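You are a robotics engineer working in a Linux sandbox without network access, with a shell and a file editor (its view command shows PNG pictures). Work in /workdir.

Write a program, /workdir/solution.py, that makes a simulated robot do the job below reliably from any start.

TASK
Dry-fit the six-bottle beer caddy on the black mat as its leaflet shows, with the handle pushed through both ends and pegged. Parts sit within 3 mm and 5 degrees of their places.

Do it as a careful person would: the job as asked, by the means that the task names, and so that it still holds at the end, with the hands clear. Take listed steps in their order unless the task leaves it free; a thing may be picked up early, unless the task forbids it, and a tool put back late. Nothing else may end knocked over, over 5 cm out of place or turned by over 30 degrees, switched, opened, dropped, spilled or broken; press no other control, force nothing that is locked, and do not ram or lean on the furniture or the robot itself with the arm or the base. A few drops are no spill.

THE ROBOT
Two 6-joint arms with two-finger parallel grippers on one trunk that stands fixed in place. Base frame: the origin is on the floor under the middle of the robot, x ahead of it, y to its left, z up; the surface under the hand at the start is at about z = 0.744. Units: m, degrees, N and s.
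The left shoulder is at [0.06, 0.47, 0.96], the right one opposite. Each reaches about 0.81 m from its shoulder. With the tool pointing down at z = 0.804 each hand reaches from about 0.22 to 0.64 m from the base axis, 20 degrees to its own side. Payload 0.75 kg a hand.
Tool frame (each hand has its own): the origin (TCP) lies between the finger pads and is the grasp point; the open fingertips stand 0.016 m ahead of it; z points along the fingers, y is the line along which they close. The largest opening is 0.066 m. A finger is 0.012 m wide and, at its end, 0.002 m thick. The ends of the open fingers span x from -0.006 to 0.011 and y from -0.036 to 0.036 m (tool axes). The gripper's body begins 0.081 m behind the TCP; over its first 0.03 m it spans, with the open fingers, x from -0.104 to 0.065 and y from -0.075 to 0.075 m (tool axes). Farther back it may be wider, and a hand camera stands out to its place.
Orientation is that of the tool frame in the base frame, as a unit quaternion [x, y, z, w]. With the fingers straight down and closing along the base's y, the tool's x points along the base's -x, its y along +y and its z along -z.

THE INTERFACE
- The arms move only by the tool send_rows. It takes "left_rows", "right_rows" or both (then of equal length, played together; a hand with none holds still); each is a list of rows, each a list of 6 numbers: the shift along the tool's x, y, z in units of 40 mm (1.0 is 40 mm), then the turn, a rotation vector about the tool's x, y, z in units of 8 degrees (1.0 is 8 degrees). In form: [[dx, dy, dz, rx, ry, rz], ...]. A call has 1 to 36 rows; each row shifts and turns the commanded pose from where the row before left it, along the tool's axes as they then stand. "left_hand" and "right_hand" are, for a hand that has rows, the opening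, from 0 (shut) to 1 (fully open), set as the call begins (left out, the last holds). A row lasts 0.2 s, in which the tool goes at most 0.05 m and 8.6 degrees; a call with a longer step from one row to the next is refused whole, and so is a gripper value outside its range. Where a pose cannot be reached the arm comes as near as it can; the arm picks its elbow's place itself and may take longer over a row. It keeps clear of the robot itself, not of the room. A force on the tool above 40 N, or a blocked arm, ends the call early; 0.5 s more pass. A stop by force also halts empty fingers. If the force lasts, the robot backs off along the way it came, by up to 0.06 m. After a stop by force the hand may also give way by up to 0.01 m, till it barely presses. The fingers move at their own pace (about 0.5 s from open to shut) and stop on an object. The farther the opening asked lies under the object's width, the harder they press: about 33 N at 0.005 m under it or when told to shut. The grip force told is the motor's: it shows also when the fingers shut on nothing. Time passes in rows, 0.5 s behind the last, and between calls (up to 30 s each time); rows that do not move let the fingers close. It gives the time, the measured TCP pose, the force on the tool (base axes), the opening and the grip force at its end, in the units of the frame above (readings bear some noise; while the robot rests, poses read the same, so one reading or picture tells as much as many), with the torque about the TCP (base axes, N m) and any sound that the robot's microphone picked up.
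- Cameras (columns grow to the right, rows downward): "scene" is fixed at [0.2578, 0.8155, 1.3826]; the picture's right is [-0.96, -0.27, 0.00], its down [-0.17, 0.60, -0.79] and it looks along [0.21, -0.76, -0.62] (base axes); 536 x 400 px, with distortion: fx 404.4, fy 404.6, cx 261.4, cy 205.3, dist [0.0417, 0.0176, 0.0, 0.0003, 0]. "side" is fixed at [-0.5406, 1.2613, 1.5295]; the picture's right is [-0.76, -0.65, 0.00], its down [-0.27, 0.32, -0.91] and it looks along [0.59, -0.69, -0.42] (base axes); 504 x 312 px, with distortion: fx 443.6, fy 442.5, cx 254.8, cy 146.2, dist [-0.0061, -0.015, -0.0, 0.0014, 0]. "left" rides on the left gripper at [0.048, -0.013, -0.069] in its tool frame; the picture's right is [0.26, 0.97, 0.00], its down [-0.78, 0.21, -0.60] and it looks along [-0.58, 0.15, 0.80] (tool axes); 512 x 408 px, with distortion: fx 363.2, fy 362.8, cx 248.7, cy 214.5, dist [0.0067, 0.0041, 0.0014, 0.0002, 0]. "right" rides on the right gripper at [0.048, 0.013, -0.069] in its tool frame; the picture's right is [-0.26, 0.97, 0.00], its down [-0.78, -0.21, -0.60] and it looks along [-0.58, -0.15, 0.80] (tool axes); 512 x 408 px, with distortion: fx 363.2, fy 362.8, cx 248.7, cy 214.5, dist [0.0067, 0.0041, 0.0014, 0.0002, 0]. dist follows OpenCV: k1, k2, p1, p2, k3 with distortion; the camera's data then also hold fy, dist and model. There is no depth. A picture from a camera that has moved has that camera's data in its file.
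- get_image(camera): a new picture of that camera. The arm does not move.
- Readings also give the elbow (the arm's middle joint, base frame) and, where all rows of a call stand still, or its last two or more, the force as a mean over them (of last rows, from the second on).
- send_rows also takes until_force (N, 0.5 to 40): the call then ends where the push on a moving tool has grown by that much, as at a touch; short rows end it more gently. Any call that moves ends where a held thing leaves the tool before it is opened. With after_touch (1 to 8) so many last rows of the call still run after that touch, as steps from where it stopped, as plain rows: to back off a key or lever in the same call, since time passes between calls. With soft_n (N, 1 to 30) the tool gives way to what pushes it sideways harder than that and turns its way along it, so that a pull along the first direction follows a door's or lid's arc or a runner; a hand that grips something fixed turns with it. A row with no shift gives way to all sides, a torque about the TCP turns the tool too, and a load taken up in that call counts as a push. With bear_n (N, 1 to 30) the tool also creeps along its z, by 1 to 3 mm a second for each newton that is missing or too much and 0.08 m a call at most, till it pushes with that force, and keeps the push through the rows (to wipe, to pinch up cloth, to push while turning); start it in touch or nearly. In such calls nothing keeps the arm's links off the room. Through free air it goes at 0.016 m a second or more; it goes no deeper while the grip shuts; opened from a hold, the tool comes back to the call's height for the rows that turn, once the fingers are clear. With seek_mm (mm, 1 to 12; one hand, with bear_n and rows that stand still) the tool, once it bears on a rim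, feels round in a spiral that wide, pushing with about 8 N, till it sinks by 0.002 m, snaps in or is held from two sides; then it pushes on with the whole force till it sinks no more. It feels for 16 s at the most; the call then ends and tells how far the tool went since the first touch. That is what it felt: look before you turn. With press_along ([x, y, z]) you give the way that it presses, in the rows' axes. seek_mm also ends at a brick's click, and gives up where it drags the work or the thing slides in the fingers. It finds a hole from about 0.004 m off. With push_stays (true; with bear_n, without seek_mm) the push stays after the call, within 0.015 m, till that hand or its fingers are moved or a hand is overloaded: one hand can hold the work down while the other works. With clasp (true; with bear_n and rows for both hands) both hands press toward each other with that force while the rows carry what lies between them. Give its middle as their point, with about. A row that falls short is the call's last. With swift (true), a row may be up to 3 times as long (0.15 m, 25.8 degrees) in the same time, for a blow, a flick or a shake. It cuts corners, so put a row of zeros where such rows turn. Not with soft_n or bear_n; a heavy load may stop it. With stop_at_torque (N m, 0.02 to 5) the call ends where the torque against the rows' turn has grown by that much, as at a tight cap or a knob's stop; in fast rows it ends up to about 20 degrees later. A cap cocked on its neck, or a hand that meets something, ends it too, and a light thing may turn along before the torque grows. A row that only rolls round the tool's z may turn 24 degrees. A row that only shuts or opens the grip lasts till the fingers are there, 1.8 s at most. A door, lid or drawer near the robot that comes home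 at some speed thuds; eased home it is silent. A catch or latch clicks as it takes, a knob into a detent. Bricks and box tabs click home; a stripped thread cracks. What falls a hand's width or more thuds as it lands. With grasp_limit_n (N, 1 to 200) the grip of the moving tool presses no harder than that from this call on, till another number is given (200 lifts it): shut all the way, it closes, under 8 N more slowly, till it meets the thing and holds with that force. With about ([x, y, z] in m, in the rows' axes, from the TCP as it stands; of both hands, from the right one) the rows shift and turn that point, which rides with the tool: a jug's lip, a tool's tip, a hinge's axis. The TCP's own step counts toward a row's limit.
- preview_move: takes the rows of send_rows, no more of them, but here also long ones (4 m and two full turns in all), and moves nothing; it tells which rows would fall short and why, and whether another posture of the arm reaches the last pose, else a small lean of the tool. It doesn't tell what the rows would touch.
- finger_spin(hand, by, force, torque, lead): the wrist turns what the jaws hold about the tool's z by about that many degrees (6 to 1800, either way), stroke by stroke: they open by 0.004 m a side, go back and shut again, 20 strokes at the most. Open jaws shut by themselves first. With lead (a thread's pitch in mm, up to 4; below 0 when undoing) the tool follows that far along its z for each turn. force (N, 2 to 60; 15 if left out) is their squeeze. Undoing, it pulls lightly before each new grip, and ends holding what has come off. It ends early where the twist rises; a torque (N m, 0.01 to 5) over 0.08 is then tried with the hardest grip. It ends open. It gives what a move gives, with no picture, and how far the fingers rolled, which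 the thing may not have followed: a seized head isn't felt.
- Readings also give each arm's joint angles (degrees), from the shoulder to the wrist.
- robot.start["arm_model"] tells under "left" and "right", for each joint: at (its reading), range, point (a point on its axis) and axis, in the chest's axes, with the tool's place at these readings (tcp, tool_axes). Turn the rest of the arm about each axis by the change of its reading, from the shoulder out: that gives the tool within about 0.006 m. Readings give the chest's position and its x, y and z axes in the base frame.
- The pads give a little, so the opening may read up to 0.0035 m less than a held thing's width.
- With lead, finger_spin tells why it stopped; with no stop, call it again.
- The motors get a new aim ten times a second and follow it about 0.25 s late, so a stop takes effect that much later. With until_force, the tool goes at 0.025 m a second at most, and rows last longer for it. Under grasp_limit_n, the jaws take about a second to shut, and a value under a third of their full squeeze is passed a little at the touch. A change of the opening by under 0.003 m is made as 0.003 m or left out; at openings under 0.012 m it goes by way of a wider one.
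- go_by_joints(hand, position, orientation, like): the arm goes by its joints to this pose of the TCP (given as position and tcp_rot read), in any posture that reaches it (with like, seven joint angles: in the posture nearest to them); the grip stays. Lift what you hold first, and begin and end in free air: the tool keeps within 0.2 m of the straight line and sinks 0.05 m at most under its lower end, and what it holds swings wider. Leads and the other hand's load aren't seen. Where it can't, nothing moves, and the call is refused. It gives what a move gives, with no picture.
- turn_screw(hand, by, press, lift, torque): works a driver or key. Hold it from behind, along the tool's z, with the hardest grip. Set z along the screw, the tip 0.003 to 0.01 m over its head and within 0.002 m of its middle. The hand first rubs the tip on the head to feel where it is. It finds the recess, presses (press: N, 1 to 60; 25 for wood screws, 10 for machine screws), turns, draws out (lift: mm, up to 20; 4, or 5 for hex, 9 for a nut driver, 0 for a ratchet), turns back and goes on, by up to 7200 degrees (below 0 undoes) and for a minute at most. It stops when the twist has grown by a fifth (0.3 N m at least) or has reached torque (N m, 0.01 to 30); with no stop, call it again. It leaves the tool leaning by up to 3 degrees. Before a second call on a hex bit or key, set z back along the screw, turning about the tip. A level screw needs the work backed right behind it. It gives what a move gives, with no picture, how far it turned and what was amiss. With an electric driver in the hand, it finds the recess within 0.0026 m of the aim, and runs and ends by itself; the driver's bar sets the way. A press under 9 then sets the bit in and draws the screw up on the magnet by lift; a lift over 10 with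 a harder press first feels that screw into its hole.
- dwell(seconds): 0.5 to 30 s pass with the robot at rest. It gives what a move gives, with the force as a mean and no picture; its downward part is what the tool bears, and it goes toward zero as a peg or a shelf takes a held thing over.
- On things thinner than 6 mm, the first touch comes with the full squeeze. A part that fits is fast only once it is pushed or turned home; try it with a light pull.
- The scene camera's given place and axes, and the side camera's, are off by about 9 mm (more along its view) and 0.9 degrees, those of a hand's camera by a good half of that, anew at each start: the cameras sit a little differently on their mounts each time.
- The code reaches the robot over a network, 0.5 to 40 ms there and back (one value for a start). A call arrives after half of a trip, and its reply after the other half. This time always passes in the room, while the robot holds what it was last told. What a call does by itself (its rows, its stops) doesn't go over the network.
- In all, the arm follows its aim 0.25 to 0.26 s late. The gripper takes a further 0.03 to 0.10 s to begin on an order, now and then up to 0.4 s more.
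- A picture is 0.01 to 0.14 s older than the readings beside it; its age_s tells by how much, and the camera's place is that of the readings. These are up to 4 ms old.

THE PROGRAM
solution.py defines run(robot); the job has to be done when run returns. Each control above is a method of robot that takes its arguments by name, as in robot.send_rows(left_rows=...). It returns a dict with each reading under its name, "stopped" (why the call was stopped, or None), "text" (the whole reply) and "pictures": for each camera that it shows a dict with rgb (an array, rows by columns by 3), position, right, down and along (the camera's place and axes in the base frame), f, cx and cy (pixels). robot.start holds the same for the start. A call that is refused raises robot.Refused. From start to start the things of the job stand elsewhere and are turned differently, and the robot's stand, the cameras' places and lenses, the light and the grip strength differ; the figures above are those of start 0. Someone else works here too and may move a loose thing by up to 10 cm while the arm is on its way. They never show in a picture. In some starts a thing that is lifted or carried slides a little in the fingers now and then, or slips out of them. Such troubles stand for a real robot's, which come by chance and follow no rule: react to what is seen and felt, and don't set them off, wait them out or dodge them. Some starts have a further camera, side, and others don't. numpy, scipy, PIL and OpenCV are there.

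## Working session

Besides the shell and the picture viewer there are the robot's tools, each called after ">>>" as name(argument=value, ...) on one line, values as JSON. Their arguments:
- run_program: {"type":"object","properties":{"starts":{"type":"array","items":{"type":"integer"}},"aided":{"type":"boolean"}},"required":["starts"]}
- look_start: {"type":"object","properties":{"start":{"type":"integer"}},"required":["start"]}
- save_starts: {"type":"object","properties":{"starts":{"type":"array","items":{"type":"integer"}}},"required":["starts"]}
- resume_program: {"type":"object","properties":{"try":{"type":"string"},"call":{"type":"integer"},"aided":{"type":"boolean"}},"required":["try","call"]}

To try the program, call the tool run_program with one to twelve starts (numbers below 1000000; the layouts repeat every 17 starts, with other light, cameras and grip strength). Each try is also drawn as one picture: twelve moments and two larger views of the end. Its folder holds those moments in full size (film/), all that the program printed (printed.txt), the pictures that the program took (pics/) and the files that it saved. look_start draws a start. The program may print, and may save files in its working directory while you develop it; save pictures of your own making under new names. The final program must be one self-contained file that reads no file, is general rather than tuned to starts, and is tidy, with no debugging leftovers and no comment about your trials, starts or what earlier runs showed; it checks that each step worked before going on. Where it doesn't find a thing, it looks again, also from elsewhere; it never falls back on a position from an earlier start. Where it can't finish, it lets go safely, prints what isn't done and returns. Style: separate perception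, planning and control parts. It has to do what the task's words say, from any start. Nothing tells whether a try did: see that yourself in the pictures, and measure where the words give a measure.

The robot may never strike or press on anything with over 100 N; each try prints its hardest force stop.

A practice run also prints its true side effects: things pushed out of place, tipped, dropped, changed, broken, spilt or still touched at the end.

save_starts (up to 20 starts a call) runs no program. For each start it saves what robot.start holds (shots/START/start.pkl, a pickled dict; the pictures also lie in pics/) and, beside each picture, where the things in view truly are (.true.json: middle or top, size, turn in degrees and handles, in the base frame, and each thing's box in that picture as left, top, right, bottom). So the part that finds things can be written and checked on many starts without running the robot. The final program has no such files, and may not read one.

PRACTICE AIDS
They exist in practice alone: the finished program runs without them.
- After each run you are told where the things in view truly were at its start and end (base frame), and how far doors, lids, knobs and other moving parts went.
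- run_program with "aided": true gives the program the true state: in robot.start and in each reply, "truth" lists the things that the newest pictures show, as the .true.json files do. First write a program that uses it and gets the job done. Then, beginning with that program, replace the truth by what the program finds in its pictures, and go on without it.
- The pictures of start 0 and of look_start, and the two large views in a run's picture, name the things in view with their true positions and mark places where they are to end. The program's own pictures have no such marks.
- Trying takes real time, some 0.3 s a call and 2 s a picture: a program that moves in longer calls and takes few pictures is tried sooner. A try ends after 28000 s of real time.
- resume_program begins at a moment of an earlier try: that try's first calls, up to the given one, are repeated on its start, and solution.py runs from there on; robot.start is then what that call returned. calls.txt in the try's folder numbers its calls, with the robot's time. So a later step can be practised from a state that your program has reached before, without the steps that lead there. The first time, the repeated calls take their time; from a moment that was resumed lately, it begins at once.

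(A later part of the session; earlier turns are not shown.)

```bash
cd /workdir; cat src/m_work.py
```

```text
# ---------------------------------------------------------------- control: taking, handing over and fitting a part

class Handling:
    """Brings one part into one place."""

    SLIDE = spread((0.7, 0.2, 0.7), (0.4, 1.2, 0.4))  # how a part may shift between the pads when it is pushed

    def __init__(self, crew, part):
        self.crew, self.world, self.part, self.planner = crew, crew.world, part, Planner(crew.world, part)

    @property
    def pads(self):
        return self.part.parent.pose @ frame(place=PAD)

    @property
    def held(self):
        return isinstance(self.part.parent, Hand)

    def look(self, hand):
        return self.crew.look(hand.name, self.part)

    def way_off(self, hand, grip, width):
        """A straight way of the fingers off the part, as tool poses in its axes, and how wide they can open on it."""
        pose, others = self.part.pose, [Space.arm_of(self.world.other(hand), margin=0)]
        lines, _ = self.planner.exits(self.planner.space(hand, width, others), (pose @ grip)[None], grip[None], Planner.GRACE)
        tools = np.array([pose @ grip, *lines[0]])
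        widths = width + np.array([0, 6, 12, 20]) * MM
        room = np.array([(self.planner.space(hand, each, others).clearance(hand.linkage.joints(tools), 8 * MM).min(),
                          hand.linkage.hand(each + SPARE).at(tools).clearance(self.part.boxes, 3 * MM).min()) for each in widths])
        return inv(pose) @ lines[0], widths[np.all(room >= room[0] - 0.5 * MM, 1)][-1] + SPARE

    def approach(self, hold):
        """Brings the open hand before the part and looks. Gives the way in, or None if the part is not where that led."""
        part, hand = self.part, hold.hand
        line, opening = self.way_off(hand, hold.grip, hold.width)
        aim = part.pose @ hold.grip
        q = hand.linkage.joints(part.pose @ line[-1])
        wide = self.crew.space(hand, FULL_OPEN, []).clearance(q) > 15 * MM
        self.crew.go(hand, q, FULL_OPEN if wide else opening, np.array([aim, part.pose @ line[1]]))
        part.trust = np.minimum(part.trust, 0.5)
        self.look(hand)
        if part.trust[0] < 0.5 or part.sureness < 0:
            raise Trouble(f"the {part.kind.name} is not where it was")
        space = self.planner.space(hand, hold.width)
        free = space.reach(part.pose @ np.array([hold.grip, *line]), MM)[1] > -2 * Planner.GRACE
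        return (line, opening) if free and norm(gap(aim, part.pose @ hold.grip) / spread(20, 15)) < 1 else None

    def take(self, hold):
        """Shuts a hand on the part, wherever that rests or is held. Tells whether the plan still held."""
        part, hand, drive = self.part, hold.hand, self.crew.drives[hold.hand]
        way = self.approach(hold)
        if way is None:
            return False
        line, opening = way
        tools = part.pose @ line
        try:
            drive.glide(tools[-2::-1], 12 * MM, opening)
            at = part.pose @ hold.grip @ frame(place=PAD)
            if Question(self.world, part, (hand, at, spread(1.0, 1.5))).doubt() > 1:
                self.look(hand)
            drive.glide([part.pose @ hold.grip], 5 * MM)
            drive.settle(part.pose @ hold.grip, at, spread((1.5, 1.5, 1), 1.5), 3)
            drive.clasp(hold.fitting.squeeze if hold.fitting else FULL_SQUEEZE)
            if not max(hold.width - 4.5 * MM, EMPTY) < hand.opening < hold.width + 2.5 * MM:
                raise Trouble(f"the fingers missed the {part.kind.name}")
        except Trouble:
            part.trust[:] = 0
            drive.grip(opening)
            drive.glide(tools[1:], 12 * MM)
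            raise
        if part.parent is self.world.bench:
            part.rest = part.value
        part.attach(hand)
        part.disturb(spread((0.5, 4, 0.5), (3, 0.7, 3)), self.pads)
        misses = gap(np.eye(4), inv(self.pads) @ hand.pose @ inv(hold.grip) @ inv(part.pose) @ self.pads)
        part.constrain(hand, self.pads, misses, spread((np.inf, 0.4, np.inf), (1, np.inf, 1)))
        return True

    def pick(self, hold):
        if self.take(hold) and not self.planner.begun:
            poses = hold.way[-2::-1] @ inv(hold.way[-1]) @ self.part.pose
            if self.part.boxes.clearance(CADDY.at(self.world.floor.pose), 0) < 0:
                self.withdraw(poses)
            else:
                self.move(poses, 10 * MM)
            self.part.disturb(self.SLIDE, self.pads)

    def carry(self, pose, further=()):
        hand = self.part.parent
        self.crew.go(hand, hand.linkage.joints(pose @ inv(self.part.value)), further=[each @ inv(self.part.value) for each in further])

    def leave(self, hand, width):
        """Opens the fingers and draws them off the part. If they are wedged in a gap, they are first lifted out of that."""
        drive, (line, opening) = self.crew.drives[hand], self.way_off(hand, inv(self.part.pose) @ hand.pose, width)
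        start = hand.pose
        for again in (True, True, True, True, False):
            drive.grip(opening)
            if hand.opening > opening - 2 * MM:
                break
            drive.grip(hand.opening - 3.2 * MM)
            if self.held or not again:
                break
            drive.glide([moved(hand.pose, 4 * MM * EZ)], 2 * MM, free=False)
        drive.glide(moved(self.part.pose @ line[:3], max(hand.pose[2, 3] - start[2, 3], 0) * EZ), 12 * MM)

    def hand_over(self, giver, taker):
        self.carry(taker.pose, [taker.pose])
        if self.take(taker):
            self.leave(giver.hand, giver.width)
            self.part.disturb(self.SLIDE, self.pads)

    def release(self):
        """Leaves the part loose where it is; it may tip a little."""
        hand = self.part.parent
        self.part.attach(self.world.bench)
        self.leave(hand, hand.opening + 2 * MM)
        self.part.trust[:] = 0
        self.part.disturb(spread((1.5, 1, 2), (1, 3.5, 1.5)))

    def lay_down(self, pose):
        self.carry(moved(pose, 0.06 * EZ))
        self.move([moved(pose, -2 * MM * EZ)], 5 * MM, free=False)
        self.release()

    def put_down(self):
        if self.part.kind is HANDLE and threaded(self.world):
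            return self.release()
        hand = self.part.parent
        cost, pose = self.planner.resting_place(Hold(hand, inv(self.part.value), hand.opening + 2 * MM))
        if not np.isfinite(cost):
            raise NoWay(f"there is no room to put the {self.part.kind.name} down")
        return self.lay_down(pose)

    def move(self, poses, pace, free=True):
        self.crew.drives[self.part.parent].glide(np.array(poses) @ inv(self.part.value), pace, free=free)
        self.swivel()

    def thrust(self, poses, ahead):
        """Goes through poses, but never aims far ahead of the part, so that a jam builds up little force."""
        for pose in poses:
            before = np.inf
            while (distance := norm(gap(self.part.pose, pose)[:3])) > ahead:
                if before - distance < 4 * MM:
                    return
                self.move([blend(self.part.pose, pose, ahead / distance)], 6 * MM, free=False)
                before = distance
            self.move([pose], 6 * MM, free=False)

    def withdraw(self, poses):
        """Draws the part back through poses. If it sticks, it is left where it is, to be taken anew."""
        self.thrust(poses, Fitting.ahead)
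        self.jostle()
        caddy = Boxes.join([part.boxes for part in self.world.fitted()])
        if norm(gap(self.part.pose, poses[-1])[:3]) > 12 * MM and self.part.boxes.clearance(caddy, 3 * MM) < 2 * MM:
            self.abandon()
            raise Trouble(f"the {self.part.kind.name} has stuck")

    def abandon(self):
        self.crew.drives[self.part.parent].relax()
        self.release()

    def swivel(self):
        """A part that is held lightly while it is in a joint turns between the pads as the joint leads it."""
        if self.planner.begun:
            fitting = self.planner.fittings[0]
            support, point = fitting.mates[0]
            joint = fitting.seat() @ frame(place=point)
            self.part.disturb(spread((1, 0.2, 0.3), (0.3, 1.5, 1.5)), frame(self.part.pose[:3, :3], self.pads[:3, 3]))
            misses = np.r_[local(self.part.pose, joint[:3, 3]) + 0.4 * MM * EZ, np.zeros(3)]
            self.part.constrain(support, joint, misses, spread((np.inf, 0.6, 0.6), np.inf))

    def question(self, fitting, stage):
        support, point = fitting.mates[stage.mate]
        at, ignored = fitting.seat(stage.mate) @ frame(place=point), np.full(3, np.inf)
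        return Question(self.world, self.part, (support, at, np.r_[stage.tolerance[:3], ignored]),
                        (self.world.floor, at, np.r_[ignored, stage.tolerance[3:]]))

    def watch(self, fitting, stage, used):
        """Brings the idle hand's camera to where it will see the start of a stage best, out of the part's way."""
        hand, grip = self.part.parent, inv(self.part.value)
        room = self.crew.sweep(hand, np.array([hand.pose, *fitting.outline() @ grip]))
        with supposing(self.world, hand, hand.linkage.joints(fitting.seat(stage.mate) @ stage.path[0] @ grip)):
            q = self.crew.post(self.world.other(hand), self.question(fitting, stage), room, used)
        self.crew.stand(self.world.other(hand), q)

    def sight(self, fitting, stage):
        """Looks, if need be from several sides, until the part and the caddy are both plainly seen."""
        part, watcher, used = self.part, self.world.other(self.part.parent), []
        part.trust[:] = 0
        for _ in range(4):
            self.watch(fitting, stage, used)
            sighting = self.look(watcher)
            if min(sighting.evidence[part].support[0], sighting.total(self.world.family(self.world.floor)).support[0]) > 0.3:
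                for eye in (watcher, part.parent):
                    if part.sureness < 1:
                        self.look(eye)
                if part.sureness >= 1:
                    return
            used.append(sighting.camera.pose[:3, 3])
            part.disturb(self.SLIDE * 3, self.pads)
        raise Trouble(f"the {part.kind.name} or the caddy is not seen where it should be")

    def line_up(self, fitting, stage):
        """Brings the part to the start of a stage, as exactly as that needs."""
        hand, watcher = self.part.parent, self.world.other(self.part.parent)
        self.sight(fitting, stage)
        if self.part.rolled:
            raise Trouble("the handle's bores face sideways")
        if not np.isfinite(self.planner.present_cost([fitting], np.eye(4)[None], 3 * Planner.GRACE)[0]):
            raise Trouble(f"the {self.part.kind.name} has shifted too far in the fingers")
        if norm(fitting.sockets()[0] - fitting.mates[0][1]) > fitting.leeway:
            raise Trouble(f"the {fitting.mates[0][0].kind.name} has shifted")
        self.move([fitting.seat(stage.mate) @ stage.path[0]], 8 * MM)
        for eye in (watcher, hand):
            if self.question(fitting, stage).doubt() > 1:
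                self.look(eye)
        if self.part.sureness < 1 or self.question(fitting, stage).doubt() > 1.7:
            with suppress(NoWay):
                self.watch(fitting, stage, [self.world.cameras[watcher.name].pose[:3, 3]])
            self.look(watcher)
        for again in (True, True, False):
            at, before = self.question(fitting, stage).terms[0][1], hand.pose
            self.crew.drives[hand].settle(fitting.seat(stage.mate) @ stage.path[0] @ inv(self.part.value), at, stage.tolerance * 1.2)
            self.swivel()
            if not again or norm(apply(hand.pose @ inv(before), at[:3, 3]) - at[:3, 3]) < 1.5 * MM:
                return
            self.look(watcher)

    def remainder(self, fitting, stage):
        """Looks how far the part has stayed short of the end of a stage, and how far it has gone astray."""
        self.part.disturb(self.SLIDE, self.pads)
        self.jostle()
        sighting = self.look(self.world.other(self.part.parent))
        if sighting.total(self.world.family(self.world.floor)).support[0] < 0.15:
            raise Trouble("the caddy has been pushed out of place")
        joints = np.array([point for _, point in fitting.mates])
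        points = np.clip(local(stage.path[-1], joints), self.part.shape.low, self.part.shape.high)
        misses = apply(stage.path[-1], points) - local(fitting.seat(stage.mate), apply(self.part.pose, points))
        return np.max(misses @ stage.way), norm(np.cross(misses, stage.way)).max()

    def stroke(self, fitting, stage):
        """Moves the part along a stage's path, and presses on where the joint guides it. Tells whether it got there."""
        guided, drive = stage.tolerance is None, self.crew.drives[self.part.parent]
        poses = fitting.seat(stage.mate) @ np.array(stage.path[1:])
        if guided:
            self.thrust(poses, fitting.ahead)
        else:
            self.move(poses, 2 * MM, free=False)
        short, astray = self.remainder(fitting, stage)
        for limit in np.array([14, 9, 5] * guided) * MM:
            if stage.slack < abs(short) < limit and astray < stage.play:
                push = fitting.seat(stage.mate)[:3, :3] @ stage.way * np.clip(short, -5 * MM, 5 * MM)
                drive.send([moved(drive.aim, push * share) for share in (0.5, 1, 1)])
                short, astray = self.remainder(fitting, stage)
        return short < max(stage.slack, 2 * MM) and astray < 1.5 * stage.play

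    def jostle(self):
        """Allows for what a touch may have done to the caddy."""
        self.world.floor.disturb(spread((0.3, 0.3, 0), (0, 0, 0.15)))
        leans = {PANEL: 0.7, LONG: 0.3 if self.world.fitted(SHORT) else 2}
        for part in self.world.fitted():
            if part is not self.world.floor:
                part.disturb(spread((2.5 if part.kind in SLIDING else 0.1, 0.1, 0.1), (leans.get(part.kind, 0.3), 0.05, 0.05)))
                if part is not self.part:
                    part.confine()

    def tip_up(self, hand, seat, width):
        """Leads a leaning part upright between the loosened fingers, until it stays so."""
        part, drive, beyond = self.part, self.crew.drives[hand], 0.0
        point = local(part.pose, apply(hand.pose, PAD)) * [1, 0, 1]
        for _ in range(6):
            lean = local(seat, apply(part.pose, point))[1]
            if abs(lean) < 3 * MM:
                return
            beyond -= np.sign(lean) * 2 * MM
            drive.grip(width + 7 * MM)
            drive.glide([moved(hand.pose, apply(seat, point + beyond * EY) - apply(hand.pose, PAD))], 3 * MM)
            drive.grip(width + 22 * MM)
            part.reset(seat, spread(0.5, (7, 0.3, 0.4)))
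            self.look(self.world.other(hand))

    def drag(self, hand, target):
        """Takes the floor by one end and brings that end to where it is in the target pose."""
        floor, drive = self.part, self.crew.drives[hand]
        holds = self.planner.holds(hand, self.planner.options(hand, floor.pose[None]))
        if not holds:
            return
        hold = min(holds.values(), key=lambda each: each.cost)
        end = apply(hold.grip, PAD)
        if norm((apply(floor.pose, end) - apply(target, end))[:2]) < 1.5 * MM:
            return
        if not self.take(hold):
            return
        along = np.sign(end[0]) * (apply(target, end) - apply(floor.pose, end * [-1.05, 1, 1]))
        turn = about(apply(floor.pose, end), rz(np.arctan2(along[1], along[0]) - heading(floor.pose)))
        height, tool = floor.pose[2, 3], moved(turn @ hand.pose, (apply(target, end) - apply(floor.pose, end)) * [1, 1, 0])
        drive.glide([moved(hand.pose, 5 * MM * EZ), moved(tool, 5 * MM * EZ)], 2 * MM, free=False)
        for _ in range(3):
            miss = (tool[:3, 3] - hand.pose[:3, 3]) * [1, 1, 0]
            if norm(miss) > 0.8 * MM:
                drive.send([moved(drive.aim, miss * share) for share in (0.5, 1, 1)])
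        drive.glide([tool], 2 * MM, free=False)
        floor.attach(self.world.bench)
        floor.reset(frame(rz(heading(floor.pose)), (*floor.pose[:2, 3], height)), spread((2, 2, 0.3), (0.1, 0.1, 1)))
        self.leave(hand, hold.width)
        self.crew.ask(hand, Question(self.world, floor, (self.world.mat, floor.pose, spread(1, 0.3))))

    def attempt(self, fitting, numbers, wiggle):
        """Lines the part up for some stages and goes through them, or else back to their start."""
        self.line_up(fitting, fitting.stages(wiggle)[numbers[0]])
        stages = [fitting.stages(wiggle)[number] for number in numbers]
        for done, stage in enumerate(stages):
            if not self.stroke(fitting, stage):
                starts = [fitting.seat(each.mate) @ each.path[0] for each in stages[done::-1]]
                self.withdraw([*starts[:-1], moved(starts[-1], -4 * MM * fitting.seat()[:3, :3] @ stage.way)])
                return False
        return True

    def insert(self, fitting):
        stages = fitting.stages(0)
        starts = [number for number, stage in enumerate(stages) if stage.tolerance is not None]
        for numbers in map(range, starts, starts[1:] + [len(stages)]):
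            if not any(self.attempt(fitting, numbers, wiggle) for wiggle in (2, 2.5, 3, 3.5)):
                raise Trouble(f"the {self.part.kind.name} does not go in")

    def back_out(self, fitting):
        for _ in range(3):
            with suppress(Trouble):
                return self.withdraw(fitting.way_to(self.part.pose)[0][-2::-1]) if self.held else None
        if self.held:
            self.abandon()

    def leave_seated(self, hold):
        part, fitting = self.part, hold.fitting
        part.attach(self.world.floor)
        part.place, part.trust[:] = fitting.place, 0
        try:
            if part.kind is LONG:
                self.tip_up(hold.hand, fitting.seat(), hold.width)
            self.leave(hold.hand, hold.width)
        finally:
            self.see_seated(fitting, self.world.other(hold.hand))

    def see_seated(self, fitting, watcher):
        """Looks whether the part has slid home or has stuck where it was let go."""
        part, last = self.part, self.part.value
        self.jostle()
        seat = inv(self.world.floor.pose) @ fitting.seat()
        seat = seat @ shift(x=local(seat, last[:3, 3])[0] * (part.kind in SLIDING))
        for value in (seat, last):
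            part.reset(self.world.floor.pose @ value, spread((1.5 if part.kind in SLIDING else 0.5, 0.5, 0.5), (1.5, 0.3, 0.4)))
            if not self.look(watcher).evidence[part].against:
                return
            part.trust[:] = 0
        part.reset(self.world.floor.pose @ seat, spread((1, 1, 2), 1.5))

    def fit(self, hold):
        part, fitting = self.part, hold.fitting
        part.relabel(inv(hold.twin))
        outline = fitting.outline()
        if fitting.begun:
            self.move(outline[:1], 6 * MM, free=False)
        else:
            self.carry(outline[0], outline[1::2])
        try:
            self.insert(fitting)
        except Trouble:
            if not fitting.begun:
                self.back_out(fitting)
            elif part.rolled and self.held:
                self.abandon()
            raise
        if fitting.halfway:
            self.release()
            self.look(self.world.other(hold.hand))
        else:
            self.leave_seated(hold)

    def run(self, fittings, place):
        for _ in range(14):
            if self.part.rolled:
                self.part.relabel(ROLL)
                self.part.bored *= -1
            holds = self.planner.plan(fittings(self.world, place))
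            if self.part.parent is not holds[0].hand:
                self.pick(holds[0])
            elif len(holds) > 1:
                self.hand_over(*holds)
            elif holds[0].fitting:
                self.fit(holds[0])
            else:
                self.lay_down(holds[0].pose)
            if self.part.place is not None:
                return
        raise NoWay(f"no good grip was found on the {self.part.kind.name}")
```

```bash
cd /workdir; cat src/h_fit.py
```

```text
# ---------------------------------------------------------------- planning: how each part goes in

def offset(point, place, turn=(0, 0, 0)):
    """A turn (degrees) about a point of a part, and then a shift (both mm)."""
    return moved(about(np.array(point) * MM, rot(np.array(turn) * DEG)), np.array(place) * MM)


class Stage:
    """One stroke of a fitting: the part's poses, as offsets from its seat, on the way into one support."""

    def __init__(self, mate, tolerance, path, slack, way=-EZ, play=4):
        """tolerance: of the first pose, or None where the joint guides; slack, play: how far (mm) the stroke may end short, aside."""
        self.mate, self.tolerance, self.path, self.way = mate, tolerance, path, way
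        self.slack, self.play = slack * MM, play * MM


class Fitting:
    """One manner of putting a part into its place."""

    begun = False  # it begins with the part in a joint
    halfway = False  # it ends before the part is in its place
    leeway = np.inf  # how far the first support may stand from its own place
    care = 0.6  # how much a steady arm matters
    ahead = 20 * MM  # how far the hand may aim ahead of the part
    squeeze = FULL_SQUEEZE

    def __init__(self, world, place, mates, entry, stages, cost=0.0, shun=np.zeros_like):
        """mates: (support, point of the joint in the seated part's axes); stages: a function of the wiggle (mm);
        shun: the cost of holding the part, as a function of where (mm) along it."""
        self.world, self.place, self.entry, self.stages, self.cost, self.shun = world, place, entry, stages, cost, shun
        self.mates = [(support, np.array(point) * MM) for support, point in mates]

    def sockets(self):
        """Where the joints are as the supports stand, in the axes of the place."""
        return np.array([local(self.world.floor.pose @ self.place, apply(support.pose @ inv(support.place) @ self.place, point))
                         for support, point in self.mates])

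    def charge(self, grips):
        return self.cost + self.shun(grips[..., 0, 3] / MM)

    def span(self):
        return norm(np.diff(self.sockets(), axis=0)[0])

    def seat(self, mate=0):
        """The part's pose when it sits in its supports as these stand."""
        points, sockets = np.array([point for _, point in self.mates]), self.sockets()
        turn = rot(np.cross(unit(points[-1] - points[0]), unit(sockets[-1] - sockets[0])))
        return self.world.floor.pose @ self.place @ frame(turn, sockets[mate] - turn @ points[mate])

    def outline(self):
        """The part's poses from the entry on, without the wiggles."""
        poses = [self.entry]
        for pose in (pose for stage in self.stages(0) for pose in (stage.path[0], stage.path[-1])):
            count = int(norm(gap(poses[-1], pose) / spread(35, 15)) + 0.9)
            poses += [blend(poses[-1], pose, (k + 1) / count) for k in range(count)]
        return self.seat() @ np.array([*poses[:-1], pose])

    def way_to(self, pose):
        """The outline from the entry to a pose that lies about on it, and how far off that is (1 is just tolerable)."""
        outline = self.outline()
        distances = [norm(gap(each, pose) / spread(30, 25)) for each in outline]
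        return np.array([*outline[:max(np.argmin(distances), 1)], pose]), min(distances)


def rosette(radius, count):
    """Points (mm) whose joining lines criss-cross a disc near its middle, each with the share of the way."""
    angles = np.arange(count + 1) * 157 * DEG
    return np.c_[radius * np.cos(angles), radius * np.sin(angles), np.linspace(0, 1, count + 1)]


def panel_fittings(world, place):
    """The panel is tilted, so that the far inner corner of its tenon dips into the mortise and is drawn against both walls."""
    tip, inward = (0, 0, -16), np.sign(place[0, 3])

    def stages(wiggle):
        feeling = [(0.7 * x - 2.5 + 2 * share, y, 18 - 7 * share) for x, y, share in rosette(wiggle + 2, 15)]
        strokes = [(-3.5, -2, 23), (-3.5, -2, 18), *feeling[1:], (0, 1.5, 6)]
        path = [offset(tip, (x, inward * y, z), (-4 * inward, 1.2, 0)) for x, y, z in strokes]
        return [Stage(0, spread((1.2, 1.2, 2), (1, 0.6, 0.35)), path, 7),
                Stage(0, None, [path[-1], offset(tip, (0, 0, 5)), offset(tip, (0, 0, -2))], 4)]

    return [Fitting(world, place, [(world.floor, tip)], offset(tip, (0, 0, 45)), stages)]


def long_divider_fittings(world, place):
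    """It passes between the end panels askew, and may lean toward the robot until it stands in the groove."""
    foot = (0, 0, 0)

    def fitting(lean, skew_):
        def pose(across, up, turn=0):
            dip = 105 * abs(np.sin(turn * DEG)) * np.sin(lean * DEG)
            return offset(foot, (0, across, up + dip), (lean, 0, 0)) @ frame(rz(turn * DEG))

        def stages(wiggle):
            path = [pose(0, 12, skew_ / 5), pose(0, 11), pose(0, 4.5), pose(wiggle, 3.5), pose(-wiggle, 2.5), pose(0, 0)]
            return [Stage(0, spread((0.6, 0.5, 2), (2, 0.4, 0.4)), path, 5)]

        return Fitting(world, place, [(world.floor, foot)], pose(0, 25, skew_), stages, lean / 10)

    return [fitting(lean, skew_) for lean in (0, 8, 14, 19, 24) for skew_ in (42, -42)]


def short_divider_fittings(world, place):
    """The notches pass each other until both bottoms meet. There it takes hold of the long divider and sets it upright.
    A push would only wedge it, so it is lowered gently; if it binds, it slides home as the fingers open."""
    crossing = (0, 0, 35)

    def stages(wiggle):
        first = [(0, 0, 75), (0, 0, 69), (wiggle / 2, 0, 68), (-wiggle / 2, 0, 67), (0, 0, 66), (0, 0, 62)]
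        second = [(0, 0, 39), *[(x, y, 35 - 5 * share) for x, y, share in rosette(0.9 * wiggle, 15)], (0, 0, 29), (0, 0, 25)]
        first, second = ([offset(crossing, stroke) for stroke in strokes] for strokes in (first, second))
        return [Stage(0, spread((0.8, 0.8, 2), 0.7), first, 4), Stage(0, spread((0.7, 0.7, 2), 0.8), second, 5),
                Stage(1, None, [second[-1], second[-1], offset(crossing, (0, 0, -1))], 30)]

    mates = [(world.fitted(LONG)[0], crossing), (world.floor, crossing)]
    made = Fitting(world, place, mates, offset(crossing, (0, 0, 100)), stages)
    made.ahead = 10 * MM
    return [made]


def panel_mates(world, place, end, height):
    """The joints with both end panels, the one at the given end first."""
    panels = sorted(world.fitted(PANEL), key=lambda panel: -end * panel.place[0, 3])
    return [(panel, (side * MORTISE, 0, height - place[2, 3] / MM)) for panel, side in zip(panels, (end, -end))]


def away_from(end):
    return lambda x: 0.5 * (end * x > 10)


def spanning(end, height, along, first, second):
    """The offset of a part between the panels whose two ends are each so much (mm) aside and above the height."""
    (aside, above), (yaw, pitch) = np.add(first, second) / 2, end * np.subtract(first, second) / (2 * MORTISE) / DEG
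    return offset((0, 0, 0), (end * along, aside, height + above), (0, -pitch, yaw))


def slat_fittings(world, place):
    """One tenon is lowered beside its post and laid against it, and the shoulder leans that panel outward as far as the other
    end needs room to do the same. The posts lead the tenons into the slots. Where the hand cannot follow, the slat slides down;
    where it is held by a tenon, that end stays so high that the fingers remain above the post."""
    lift, outward = 118 - place[2, 3] / MM, np.array([np.sign(place[1, 3]), 1])

    def fitting(end, drop, last=-23):
        def stages(wiggle):
            spare = made.span() / MM - 2 * MORTISE
            ahead, back, beside, against = 0.5 + wiggle - spare, -1 - spare, -2.5, 1 + wiggle
            clear = min(-5, ahead)
            strokes = [(clear, (beside, 5), (beside, 14)), (clear, (beside, -8), (beside, 7)), (clear, (against, -9), (beside, 7)),
                       (ahead, (against, -9), (beside, 6)), (ahead, (against, -9), (beside, -7)),
                       (ahead, (against, -9), (against, -8)), (back - 2.5, (against, -11), (against, -10)),
                       (back - 2.5, (against, -22), (against, last + 3)), (back, (wiggle / 2, -27), (wiggle / 2, last - wiggle))]
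            path = [spanning(end, lift, along, outward * first, outward * second) for along, first, second in strokes]
            seated = shift(x=-end * spare / 2 * MM, z=(drop - 1) * MM)
            lowering = [Stage(0, None, [path[-1], seated], 4)] if drop < lift - 26 else []
            return [Stage(0, spread((0.8, 1, 2), (1, 0.5, 0.35)), path, 7.5), *lowering]

        entry = spanning(end, lift, 0, (0, 25), (0, 30))
        made = Fitting(world, place, panel_mates(world, place, end, 100), entry, stages, drop / 15 + 0.6 * (last + 23), away_from(end))
        return made

    ways = [(drop,) for drop in range(0, int(lift) - 30, 22)] + [(lift - 26, last) for last in (-23, -19, -17, -15)]
    return [fitting(end, *way) for end in (1, -1) for way in ways]


def rail_fittings(world, place):
    def fitting(end):
        def stages(wiggle):
            first = [(0, 4, 17), (0, -1.5, 12), (wiggle, -2.5, 11), (-wiggle, -3.5, 10), (0, -5, 8), (0, -8, 5)]
            second = [(0, -8, 5), (0, -9, -1.5), (wiggle, -9, -2.5), (-wiggle, -9, -3.5), (0, -9, -5), (0, -9, -9)]
            first, second = ([spanning(end, 15, along, (0, a), (0, b)) for along, a, b in strokes] for strokes in (first, second))
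            tolerance = spread((0.35, 0.8, 2), (1, 0.5, 0.25))
            return [Stage(0, tolerance, first, 5), Stage(1, tolerance, second, 5.5), Stage(1, None, [second[-1], shift(z=-MM)], 3.5)]

        entry = spanning(end, 15, 0, (0, 25), (0, 35))
        return Fitting(world, place, panel_mates(world, place, end, 105), entry, stages, shun=away_from(end))

    return [fitting(end) for end in (1, -1)]


class Threading(Fitting):
    """The handle on its way through both panels, with one end ahead. Its poses are told by where (mm) that tip has reached."""

    SEATED, BALANCED = 147.3, 147.3 - MORTISE
    care = 1.2

    def __init__(self, world, place, end, reached, stages, shun):
        first, second = panel_mates(world, place, -end, 216.1)
        self.end, self.reached = end, reached
        super().__init__(world, place, [first, (world.floor, (0, 0, 0)), second], self.pose(reached), stages, shun=shun)

    def pose(self, reached, across=0, up=0):
        """Once it is well through the first hole, the tip moves aside by a swing about that."""
        end, along = self.end, self.end * (reached - self.SEATED)
        if reached < 0:
            return offset((0, 0, 0), (along, across, up + 0.75))
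        return offset((-end * MORTISE - along, 0, 0), (along, 0, 0.75), end * np.array([0, -up, across]) / (reached + MORTISE) / DEG)

    def through(self, mate, face, wiggle):
        """The tip feels for the hole in a panel's face, which leans away from it as far as it can, and goes through."""
        depth = np.clip(11 - self.end * (self.sockets()[mate] - self.mates[mate][1])[0] / MM, 6, 13)
        feeling = [self.pose(face + depth * share, across, up) for across, up, share in rosette(wiggle, 22)]
        path = [self.pose(face - 6), *feeling, self.pose(face + depth)]
        return [Stage(mate, spread((2.5, 0.35, 0.35), 0.6), path, depth - 3, self.end * EX), *self.onward(mate, (face + 6, face + 17), 6)]

    def onward(self, mate, stops, slack):
        return [Stage(mate, None, [self.pose(a), self.pose(b)], slack, self.end * EX, 9) for a, b in zip(stops, stops[1:])]


class FirstHole(Threading):
    """The handle is pushed through one panel until it balances there."""

    halfway = True

    def __init__(self, world, place, end):
        def stages(wiggle):
            return [*self.through(0, -118, wiggle), *self.onward(0, (-99, -70, -20), 9), *self.onward(0, (-20, self.BALANCED), 5)]

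        super().__init__(world, place, end, -150, stages, lambda x: np.abs(x) / 100)


class SecondHole(Threading):
    """Held lightly near its tip, so that it does not bind, the handle is led through the other panel and set in the middle."""

    begun, squeeze = True, 3

    def __init__(self, world, place, along):
        def stages(wiggle):
            centring = Stage(1, spread((0.8, 3, 3), 3), [self.pose(self.SEATED)] * 2, 2.5, end * EX, 6)
            return [*self.through(2, 106, wiggle), *self.onward(2, (125, 142), 6), centring] if self.reached < 122 else [centring]

        end = -1 if along > 0 else 1
        super().__init__(world, place, end, self.SEATED - abs(along), stages, lambda x: np.abs(end * x - 78) / 12)

    def charge(self, grips):
        """The hand's own camera should face the tip."""
        return super().charge(grips) + 0.5 * (1 + self.end * grips[..., 0, 0])


def threaded(world):
    """Whether the handle is well on its way through the panels."""
    return np.all(np.abs(world.misfit(*world.parts(HANDLE), *HANDLE.places)[0]) < spread((160, 25, 25), 15))


def handle_fittings(world, place):
    if threaded(world):
        return [SecondHole(world, place, world.misfit(*world.parts(HANDLE), place)[0][0] / MM)]
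    return [FirstHole(world, place, end) for end in (1, -1)]


def peg_fittings(world, place):
    """The peg is tilted, so that the rim of its pin dips into the bore as it is drawn across the handle. Set upright, it
    draws the handle to where its head clears the panel."""
    tip, panel = (0, 0, -26), min(world.fitted(PANEL), key=lambda each: norm(each.place[:3, 3] - place[:3, 3]))
    outward = np.sign(place[0, 3])

    def fitting(side, drop):
        def stages(wiggle):
            strokes = [(0, wiggle, 30, 15), (0, wiggle, 24.5, 15), (0, -1, 23.5, 15), (wiggle - 1, -1.5, 23, 15),
                       (1 - wiggle, -1.5, 22.5, 15), (0, -1, 22, 12), (0, 0, 21, 5), (0, 0, 18, 0)]
            path = [offset(tip, (along, side * across, up), (side * tilt, 0, 0)) for along, across, up, tilt in strokes]
            beside = [offset(tip, (outward, 0, up)) for up in (17, 10)]
            return [Stage(0, spread((0.3, 0.5, 1), (2, 1.5, 30)), path, 5), Stage(1, None, [path[-1], *beside], 3),
                    Stage(2, None, [beside[-1], shift(z=drop * MM)], 4)]

        mates = [(support, tip) for support in (world.fitted(HANDLE)[0], panel, world.floor)]
        made = Fitting(world, place, mates, offset(tip, (0, 0, 55), (side * 15, 0, 0)), stages, drop / 10)
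        made.leeway, made.care = 4.5 * MM, 1.5
        return made

    return [fitting(side, drop) for side in (1, -1) for drop in (1, 6, 10)]


# The leaflet's steps after the floor: a kind, its fittings, and which of its places are filled, the far ones first.
STEPS = [(PANEL, panel_fittings, (0, 1)), (LONG, long_divider_fittings, (0,)), (SHORT, short_divider_fittings, (0, 1)),
         (PALE, slat_fittings, (0, 1)), (RED, slat_fittings, (0, 1)), (PALE, slat_fittings, (2, 3)),
         (RAIL, rail_fittings, (0, 1)), (HANDLE, handle_fittings, (0,)), (PEG, peg_fittings, (0, 1))]
```

```bash
cd /workdir; cat src/n_job.py; cat src/bc_kit.py
```

```text
# ---------------------------------------------------------------- control: the whole job

def first_look(robot):
    """Finds the bench; if the first pictures do not show it, from higher up."""
    start = robot.start
    for _ in range(4):
        support, world, sightings = first_sight(start)
        if support > 0.42:
            return world, sightings
        rows = [[0, 0, -0.4, 0, 0, 0.5]] * 2 + [[0] * 6]
        start = robot.send_rows(left_rows=rows, right_rows=rows)
        start["pictures"] = {name: robot.get_image(camera=name)["pictures"][name] for name in robot.start["pictures"]}
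    raise Trouble("the kit was not found")


class Job:
    """Follows the leaflet, and mends what goes wrong on the way."""

    TRIES = 14
    ASKEW = 3.7 * DEG  # the turn of the floor on the mat that brings the far slots within reach

    def __init__(self, robot):
        self.world, self.sightings = first_look(robot)
        self.crew = Crew(robot, self.world)

    def persist(self, step, *arguments):
        upset = False
        for _ in range(self.TRIES):
            try:
                if upset:
                    self.recover()
                return step(*arguments)
            except Exception as trouble:  # whatever has gone wrong, the hands must not be left holding something
                print("Trouble:", trouble)
                upset = not isinstance(trouble, NoWay)
        raise Trouble("too many tries have failed")

    def recover(self):
        """Opens the fingers that hold nothing, and looks at the caddy and at what is held."""
        for hand, drive in self.crew.drives.items():
            if drive.shut and not self.world.held(hand):
                drive.grip(hand.opening + SPARE)
        self.world.floor.disturb(spread((1, 1, 0), (0, 0, 0.5)))
        for hand in self.world.hands.values():
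            part = self.world.held(hand)
            if part:
                part.disturb(Handling.SLIDE * 3, hand.pose @ frame(place=PAD))
                self.crew.look(hand.name, part)
        for hand in self.world.idle():
            question = Question(self.world, self.world.floor, (self.world.mat, self.world.floor.pose, spread(2, 0.7)))
            if question.doubt() > 2:
                self.crew.ask(hand, question)

    def take_stock(self, parts):
        sightings, self.sightings = self.sightings, []
        Search(self.crew, sightings).run(parts)

    def survey(self):
        for sighting in self.sightings:
            if sighting.name in HANDS:
                sighting.review()
        self.take_stock(self.world.parts())

    def set_floor(self):
        world = self.world
        side = 1 if world.bench.pose[1, 3] > 0.04 else -1
        for _ in range(4):
            self.take_stock([world.floor])
            if world.floor.lost:
                raise Trouble("the floor was not found")
            target = world.mat.pose @ shift(x=-MM) @ frame(rz(side * self.ASKEW)) @ ON_MAT
            if world.floor.pose[:3, 0] @ target[:3, 0] < 0:
                world.floor.relabel(FLOOR.twins[1])
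            ends = np.outer([1, -1], [0.125, 0, 0])
            misses = norm((apply(world.floor.pose, ends) - apply(target, ends))[:, :2])
            if misses.max() < 1.8 * MM:
                return
            for hand, miss in zip(("right", "left"), misses):
                if miss > 1.5 * MM:
                    Handling(self.crew, world.floor).drag(world.hands[hand], target)

    def begun(self, kind, place):
        """The part that is in a place already, or in a hand."""
        return next((part for part in self.world.parts(kind) if isinstance(part.parent, Hand) or part.place is place), None)

    def choose(self, kind, failed):
        """The part to take next: first one that is in the way, and rather not one that has others on it or has failed."""
        def cost(part):
            others = Boxes.join([TABLE, *[each.boxes for each in self.world.loose() if each is not part and not each.lost]])
            buried = part.shape.boxes.at(moved(part.pose, 25 * MM * EZ)).clearance(others, 0) < 0
            in_the_way = part.boxes.clearance(CADDY.at(self.world.floor.pose), 0) < 0
            return not in_the_way, failed.count(part) + 1.5 * buried

        parts = [part for part in self.world.loose(kind) if not part.lost]
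        if not parts:
            raise Trouble(f"no {kind.name} was found")
        return min(parts, key=cost)

    def fill(self, kind, fittings, place, failed):
        world = self.world
        if kind is PEG:
            self.fill(HANDLE, handle_fittings, *HANDLE.places, [])
        if not self.begun(kind, place):
            self.take_stock([part for part in world.loose() if not (part.lost and part.sought and part.kind is not kind)])
            for part in world.loose(kind):
                world.adopt(part, place)
        part = self.begun(kind, place) or self.choose(kind, failed)
        if part.place is None:
            for hand in world.hands.values():
                if world.held(hand) not in (None, part):
                    self.crew.rest(hand)
            handling = Handling(self.crew, part)
            try:
                handling.run(fittings, place)
            except NoWay:
                failed.append(part)
                part.trust[:] = 0
                if failed.count(part) % 3 == 0 and isinstance(part.parent, Hand):
                    handling.put_down()
                raise
        Search(self.crew).check(part)
        if not world.adopt(part, place):
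            raise Trouble(f"the {kind.name} does not sit in its place")

    def inspect(self, handle):
        """Looks at the caddy from both ends, and tells how far the handle lies from the middle."""
        Handling(self.crew, handle).jostle()
        for hand in self.world.idle():
            ends = handle.pose @ frame(place=np.outer([1, -1], MORTISE * MM * EX))
            end = min(ends, key=lambda each: norm(each[:3, 3] - hand.linkage.shoulder))
            self.crew.ask(hand, Question(self.world, handle, (self.world.floor, end, spread((0.3, 1, 1), np.inf))))
        return abs(self.world.misfit(handle, *HANDLE.places)[0][0])

    def centre(self):
        """The pegs leave the handle some play; it is set in the middle of that."""
        handle = self.world.parts(HANDLE)[0]
        for again in (True, True, False):
            if handle.place is None:
                Handling(self.crew, handle).run(handle_fittings, *HANDLE.places)
            if self.inspect(handle) < 1.3 * MM or not again:
                return
            handle.attach(self.world.bench)
            handle.place = None

    def let_go(self):
        for hand in self.world.hands.values():
            if self.world.held(hand):
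                Handling(self.crew, self.world.held(hand)).put_down()
        for hand in self.world.hands.values():
            self.crew.rest(hand)

    def steps(self):
        return [(self.survey,), (self.set_floor,),
                *[(self.fill, kind, fittings, kind.places[k], []) for kind, fittings, numbers in STEPS for k in numbers],
                (self.centre,)]

    def report(self):
        faults = [f"one {part.kind.name} is not fitted" for part in self.world.parts() if part.place is None]
        for part in self.world.fitted():
            distance, angle = norm(self.world.misfit(part, part.place, part.shape.middle)[0].reshape(2, 3))
            if distance > 3 * MM or angle > 5 * DEG + np.pi / len(part.kind.twins) * (part.kind is PEG):
                faults.append(f"one {part.kind.name} sits {distance / MM:.1f} mm and {angle / DEG:.1f} degrees off")
        print("Not done: " + "; ".join(faults) if faults else "The caddy is assembled.")

    def run(self):
        try:
            for step in self.steps():
                self.persist(*step)
        except Trouble as trouble:
            print("Giving up:", trouble)
        with suppress(Trouble):
            self.persist(self.let_go)
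        self.report()


def run(robot):
    try:
        job = Job(robot)
    except Trouble as trouble:
        print("Nothing is done:", trouble)
    else:
        job.run()


# ---------------------------------------------------------------- the kit and its bench

QUARTER = rz(90 * DEG)
TURNS_Z = [np.eye(4), frame(rz(np.pi))]
TURNS_XZ = TURNS_Z + [frame(rx(np.pi)), frame(ry(np.pi))]
ROLL = frame(rx(90 * DEG))  # leaves the handle unchanged but for its bores
MORTISE, CROSSING, SLOT, POST, BORE = 112, 35.85, 76.1, 84.5, 127.2  # mm from the floor's middle


class Kind:
    """One sort of part: its solid, the turns that leave it unchanged, and its places in the floor's axes."""

    def __init__(self, name, shape, twins, places, red=False):
        self.name, self.shape, self.twins, self.places, self.red = name, shape, np.array(twins), places, red
        volumes = np.prod(2 * shape.boxes.halves, 1)
        self.weight, self.centre = 9.81 * 560 * volumes.sum(), volumes @ shape.boxes.poses[:, :3, 3] / volumes.sum()


def placed(turn, x, y, z):
    return frame(turn, np.array([x, y, z]) * MM)


def floor_kind():
    inner, outer = MORTISE - 6.4, MORTISE + 6.4
    mortises = [oblong(s * inner, s * outer, -40.5, 40.5) for s in (1, -1)]
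    with_groove = mirrored([(inner, -3.4), (inner, -40.5), (outer, -40.5), (outer, 40.5), (inner, 40.5), (inner, 3.4)])
    outline = oblong(-132, 132, -95, 95)
    shape = Shape([Prism("xyz", outline, -18, -6, mortises), Prism("xyz", outline, -6, 0, [with_groove])],
                  boxes=Boxes.spanning((-inner, inner, -40.5, 40.5, -18, 0), (-132, 132, 40.5, 95, -18, 0), (-132, 132, -95, -40.5, -18, 0),
                                       (outer, 132, -40.5, 40.5, -18, 0), (-132, -outer, -40.5, 40.5, -18, 0)))
    return Kind("floor", shape, TURNS_Z, [])


def panel_kind():
    half = [(38, -16), (40, -14), (40, 0), (95, 0), (95, 90), (89.4, 90), (89.4, 103), (87.4, 105), (81.6, 105),
            (79.6, 103), (79.6, 12), (72.6, 12), (72.6, 88.5), (71.1, 90), (63.7, 90), (63.7, 106), (27.8, 206.8),
            (27.3, 222.5), (21.2, 235), (8, 240)]
    side = Boxes.join([Boxes.spanning((79.6, 89.4, -6, 6, 90, 105)),
                       Boxes.spanning((-30, 0, -6, 6, 0, 107)).at(placed(ry(-np.arctan2(35.9, 100.8)), 63.7, 0, 106))])
    boxes = Boxes.join([Boxes.spanning((-40, 40, -6, 6, -16, 0), (-95, 95, -6, 6, 0, 90), (-63.7, 63.7, -6, 6, 90, 106),
                                       (-27.8, 27.8, -6, 6, 106, 240)), *[side.at(turn) for turn in TURNS_Z]])
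    shape = Shape([Prism("xzy", mirrored(half), -6, 6, [oblong(-9.7, 9.7, 207.1, 226.6)])], boxes=boxes)
    return Kind("end panel", shape, TURNS_Z, [placed(QUARTER, s * MORTISE, 0, 0) for s in (1, -1)])


def long_divider_kind():
    outer, inner = CROSSING + 3.45, CROSSING - 3.45
    half = [(102, 0), (105, 3), (105, 76), (outer + 2, 76), (outer, 74), (outer, 41), (inner, 41), (inner, 74),
            (inner - 2, 76)]
    return Kind("long divider", Shape([Prism("xzy", mirrored(half), -3, 3)]), TURNS_Z, [placed(np.eye(3), 0, 0, -6)])


def short_divider_kind():
    half = [(3.5, 35.5), (3.5, 2), (5.5, 0), (67.5, 0), (67.5, 70)]
    return Kind("short divider", Shape([Prism("xzy", mirrored(half), -3, 3)]), TURNS_Z,
                [placed(QUARTER, s * CROSSING, 0, 0) for s in (1, -1)])


def slat_kind(name, heights, red):
    shape = Shape([Prism("xyz", mirrored([(105.2, -6), (105.2, -2.9), (124, -2.9), (124, 2.9), (105.2, 2.9), (105.2, 6)]), -13, 13)],
                  boxes=Boxes.spanning((-105.2, 105.2, -6, 6, -13, 13), (-124, 124, -2.9, 2.9, -13, 13)))
    return Kind(name, shape, TURNS_XZ, [placed(np.eye(3), 0, s * SLOT, z) for z in heights for s in (1, -1)], red)


def rail_kind():
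    holes = [oblong(s * MORTISE - 6.7, s * MORTISE + 6.7, -5.6, 5.6) for s in (1, -1)]
    return Kind("top rail", Shape([Prism("xyz", oblong(-130, 130, -16, 16), -5.5, 5.5, holes)]), TURNS_XZ,
                [placed(np.eye(3), 0, s * POST, 95.5) for s in (1, -1)])


def handle_kind():
    section = mirrored([(8.3, -9), (9, -8.3), (9, 8.3), (8.3, 9)])
    rims = [ring_mark(s * BORE, 0, z, 4.5) for s in (1, -1) for z in (9, -9)]
    return Kind("handle", Shape([Prism("yzx", section, -147.3, 147.3)], rims, rounded=True), TURNS_XZ,
                [placed(np.eye(3), 0, 0, 216.1)])


def peg_kind():
    shape = Shape([Prism("xyz", circle(0, 0, 7.5), 0, 25), Prism("xyz", circle(0, 0, 4), -26, 0)])
    return Kind("peg", shape, [frame(rz(k * 15 * DEG)) for k in range(24)],
                [placed(np.eye(3), s * BORE, 0, 225.1) for s in (1, -1)], red=True)


FLOOR, PANEL, LONG, SHORT = floor_kind(), panel_kind(), long_divider_kind(), short_divider_kind()
PALE, RED = slat_kind("pale slat", (25, 77), False), slat_kind("red slat", (51,), True)
RAIL, HANDLE, PEG = rail_kind(), handle_kind(), peg_kind()
BOARDS = (PANEL, LONG, SHORT)  # the parts that stand on edge in their racks, and can lean there
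SLIDING = (HANDLE, PEG)  # the parts that can still shift lengthwise when they are fitted
PEEPHOLE = Boxes.spanning((-10, 10, -0.1, 0.1, 207, 227))  # what shows through a panel's hole is too dark to be told
CADDY = Boxes.spanning((-135, 135, -100, 100, 0, 250))  # the room that it takes above its floor

# The bench's axes: the origin on the table under the mat's middle, x away from the robot, y to the left.
TABLE_HEIGHT = 0.74
MAT = Shape([block(-108.5, 108.5, -154.5, 154.5, 0, 2)])
ON_MAT = placed(QUARTER.T, 0, 0, 20)
NOTCHES = 187.2 + 42.1 * np.arange(6)


def racks():
    """The plates and racks that are screwed to the bench."""
    walls = np.r_[171, np.c_[NOTCHES - 6.6, NOTCHES + 6.6].ravel(), 413]
    comb = [(171, 4), *[(y, z) for a, b in walls.reshape(-1, 2) for y, z in ((a, 10), (a, 19.5), (b, 19.5), (b, 10))][1:-1],
            (413, 4)]
    spans = [(-223.5, -203.4), (-63.2, -43.2)]
    teeth = Boxes.spanning(*[(*span, a, b, 4, 19.5) for span in spans for a, b in walls.reshape(-1, 2)])
    slats = [block(-266.5, 68, 165, 416, 0, 4), block(20.3, 56.3, 190.1, 295.3, 4, 32.2)]
    rails = [block(-273, -119, -140, 140, 0, 4), *[block(-271, -122, s * 75, s * 85, 4, 12) for s in (1, -1)]]
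    boards = [block(-266.5, 68, -416, -165, 0, 4),
              *[block(-101, 9, a, b, 4, 21.6) for a, b in ((-201.3, -183), (-261.3, -208.7), (-323, -268.7), (-386.8, -336.6), (-413, -400.2))],
              *[block(-217 + t * 3.7, -217 + t * 15.3, -290.5 + s * 59.5, -290.5 + s * 80, 4, 28) for s in (1, -1) for t in (1, -1)]]
    holes = [ring_mark(38.3, y, 32.2, 4.9) for y in (215.1, 270.2)]
    return [Shape(slats + [Prism("yzx", comb, *span) for span in spans], holes, boxes=Boxes.join([teeth, Shape(slats).boxes])),
            Shape(rails), Shape(boards)]


RACKS = racks()
# Each part in its rack, with its play there along and across (mm) and in turn (degrees).
RACKED = [(FLOOR, ON_MAT, (6, 6, 2.5)), *[(PANEL, placed(np.eye(3), -47, y, 22), (2, 0.7, 0.3)) for y in (-330.3, -393.8)],
          (LONG, placed(QUARTER, -217, -290.7, 8), (5, 0.5, 0.3)),
          *[(SHORT, placed(np.eye(3), -47, y, 6), (4, 0.7, 0.3)) for y in (-205.3, -265.3)],
          *[(RED if k < 2 else PALE, placed(np.eye(3), -133, y, 23), (7, 0.6, 0.3)) for k, y in enumerate(NOTCHES)],
          *[(RAIL, placed(QUARTER, x, 0, 17.5), (6, 5, 2.5)) for x in (-140, -202)],
          (HANDLE, placed(QUARTER, -260, -10, 21), (15, 6, 2.5))]
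# The table, the wall, the leaflet and the neighbours' things, none of which may be touched.
TABLE = Boxes.spanning((-310, 500, -1500, 1500, -60, 0))
TABLE_TOP = Shape([block(-307, 330, -1500, 439, -40, 0), block(-400, 330, 444.3, 1500, -40, 0)], boxes=TABLE)
STRAYS = Boxes.spanning((-310, 330, -432, 600, 0, 65))  # where a part may lie while it is not known where
SURROUNDINGS = Boxes.join([
    Boxes.spanning((330, 500, -1500, 1500, 0, 1200), (-310, 330, -1100, -432, 0, 45), (-310, 330, 600, 1500, 0, 140),
                   (130, 330, -1100, -470, 0, 260)),
    Boxes.spanning((0, 120, -50, 400, 0, 295)).at(placed(ry(28 * DEG), 128, 0, 0))])
```

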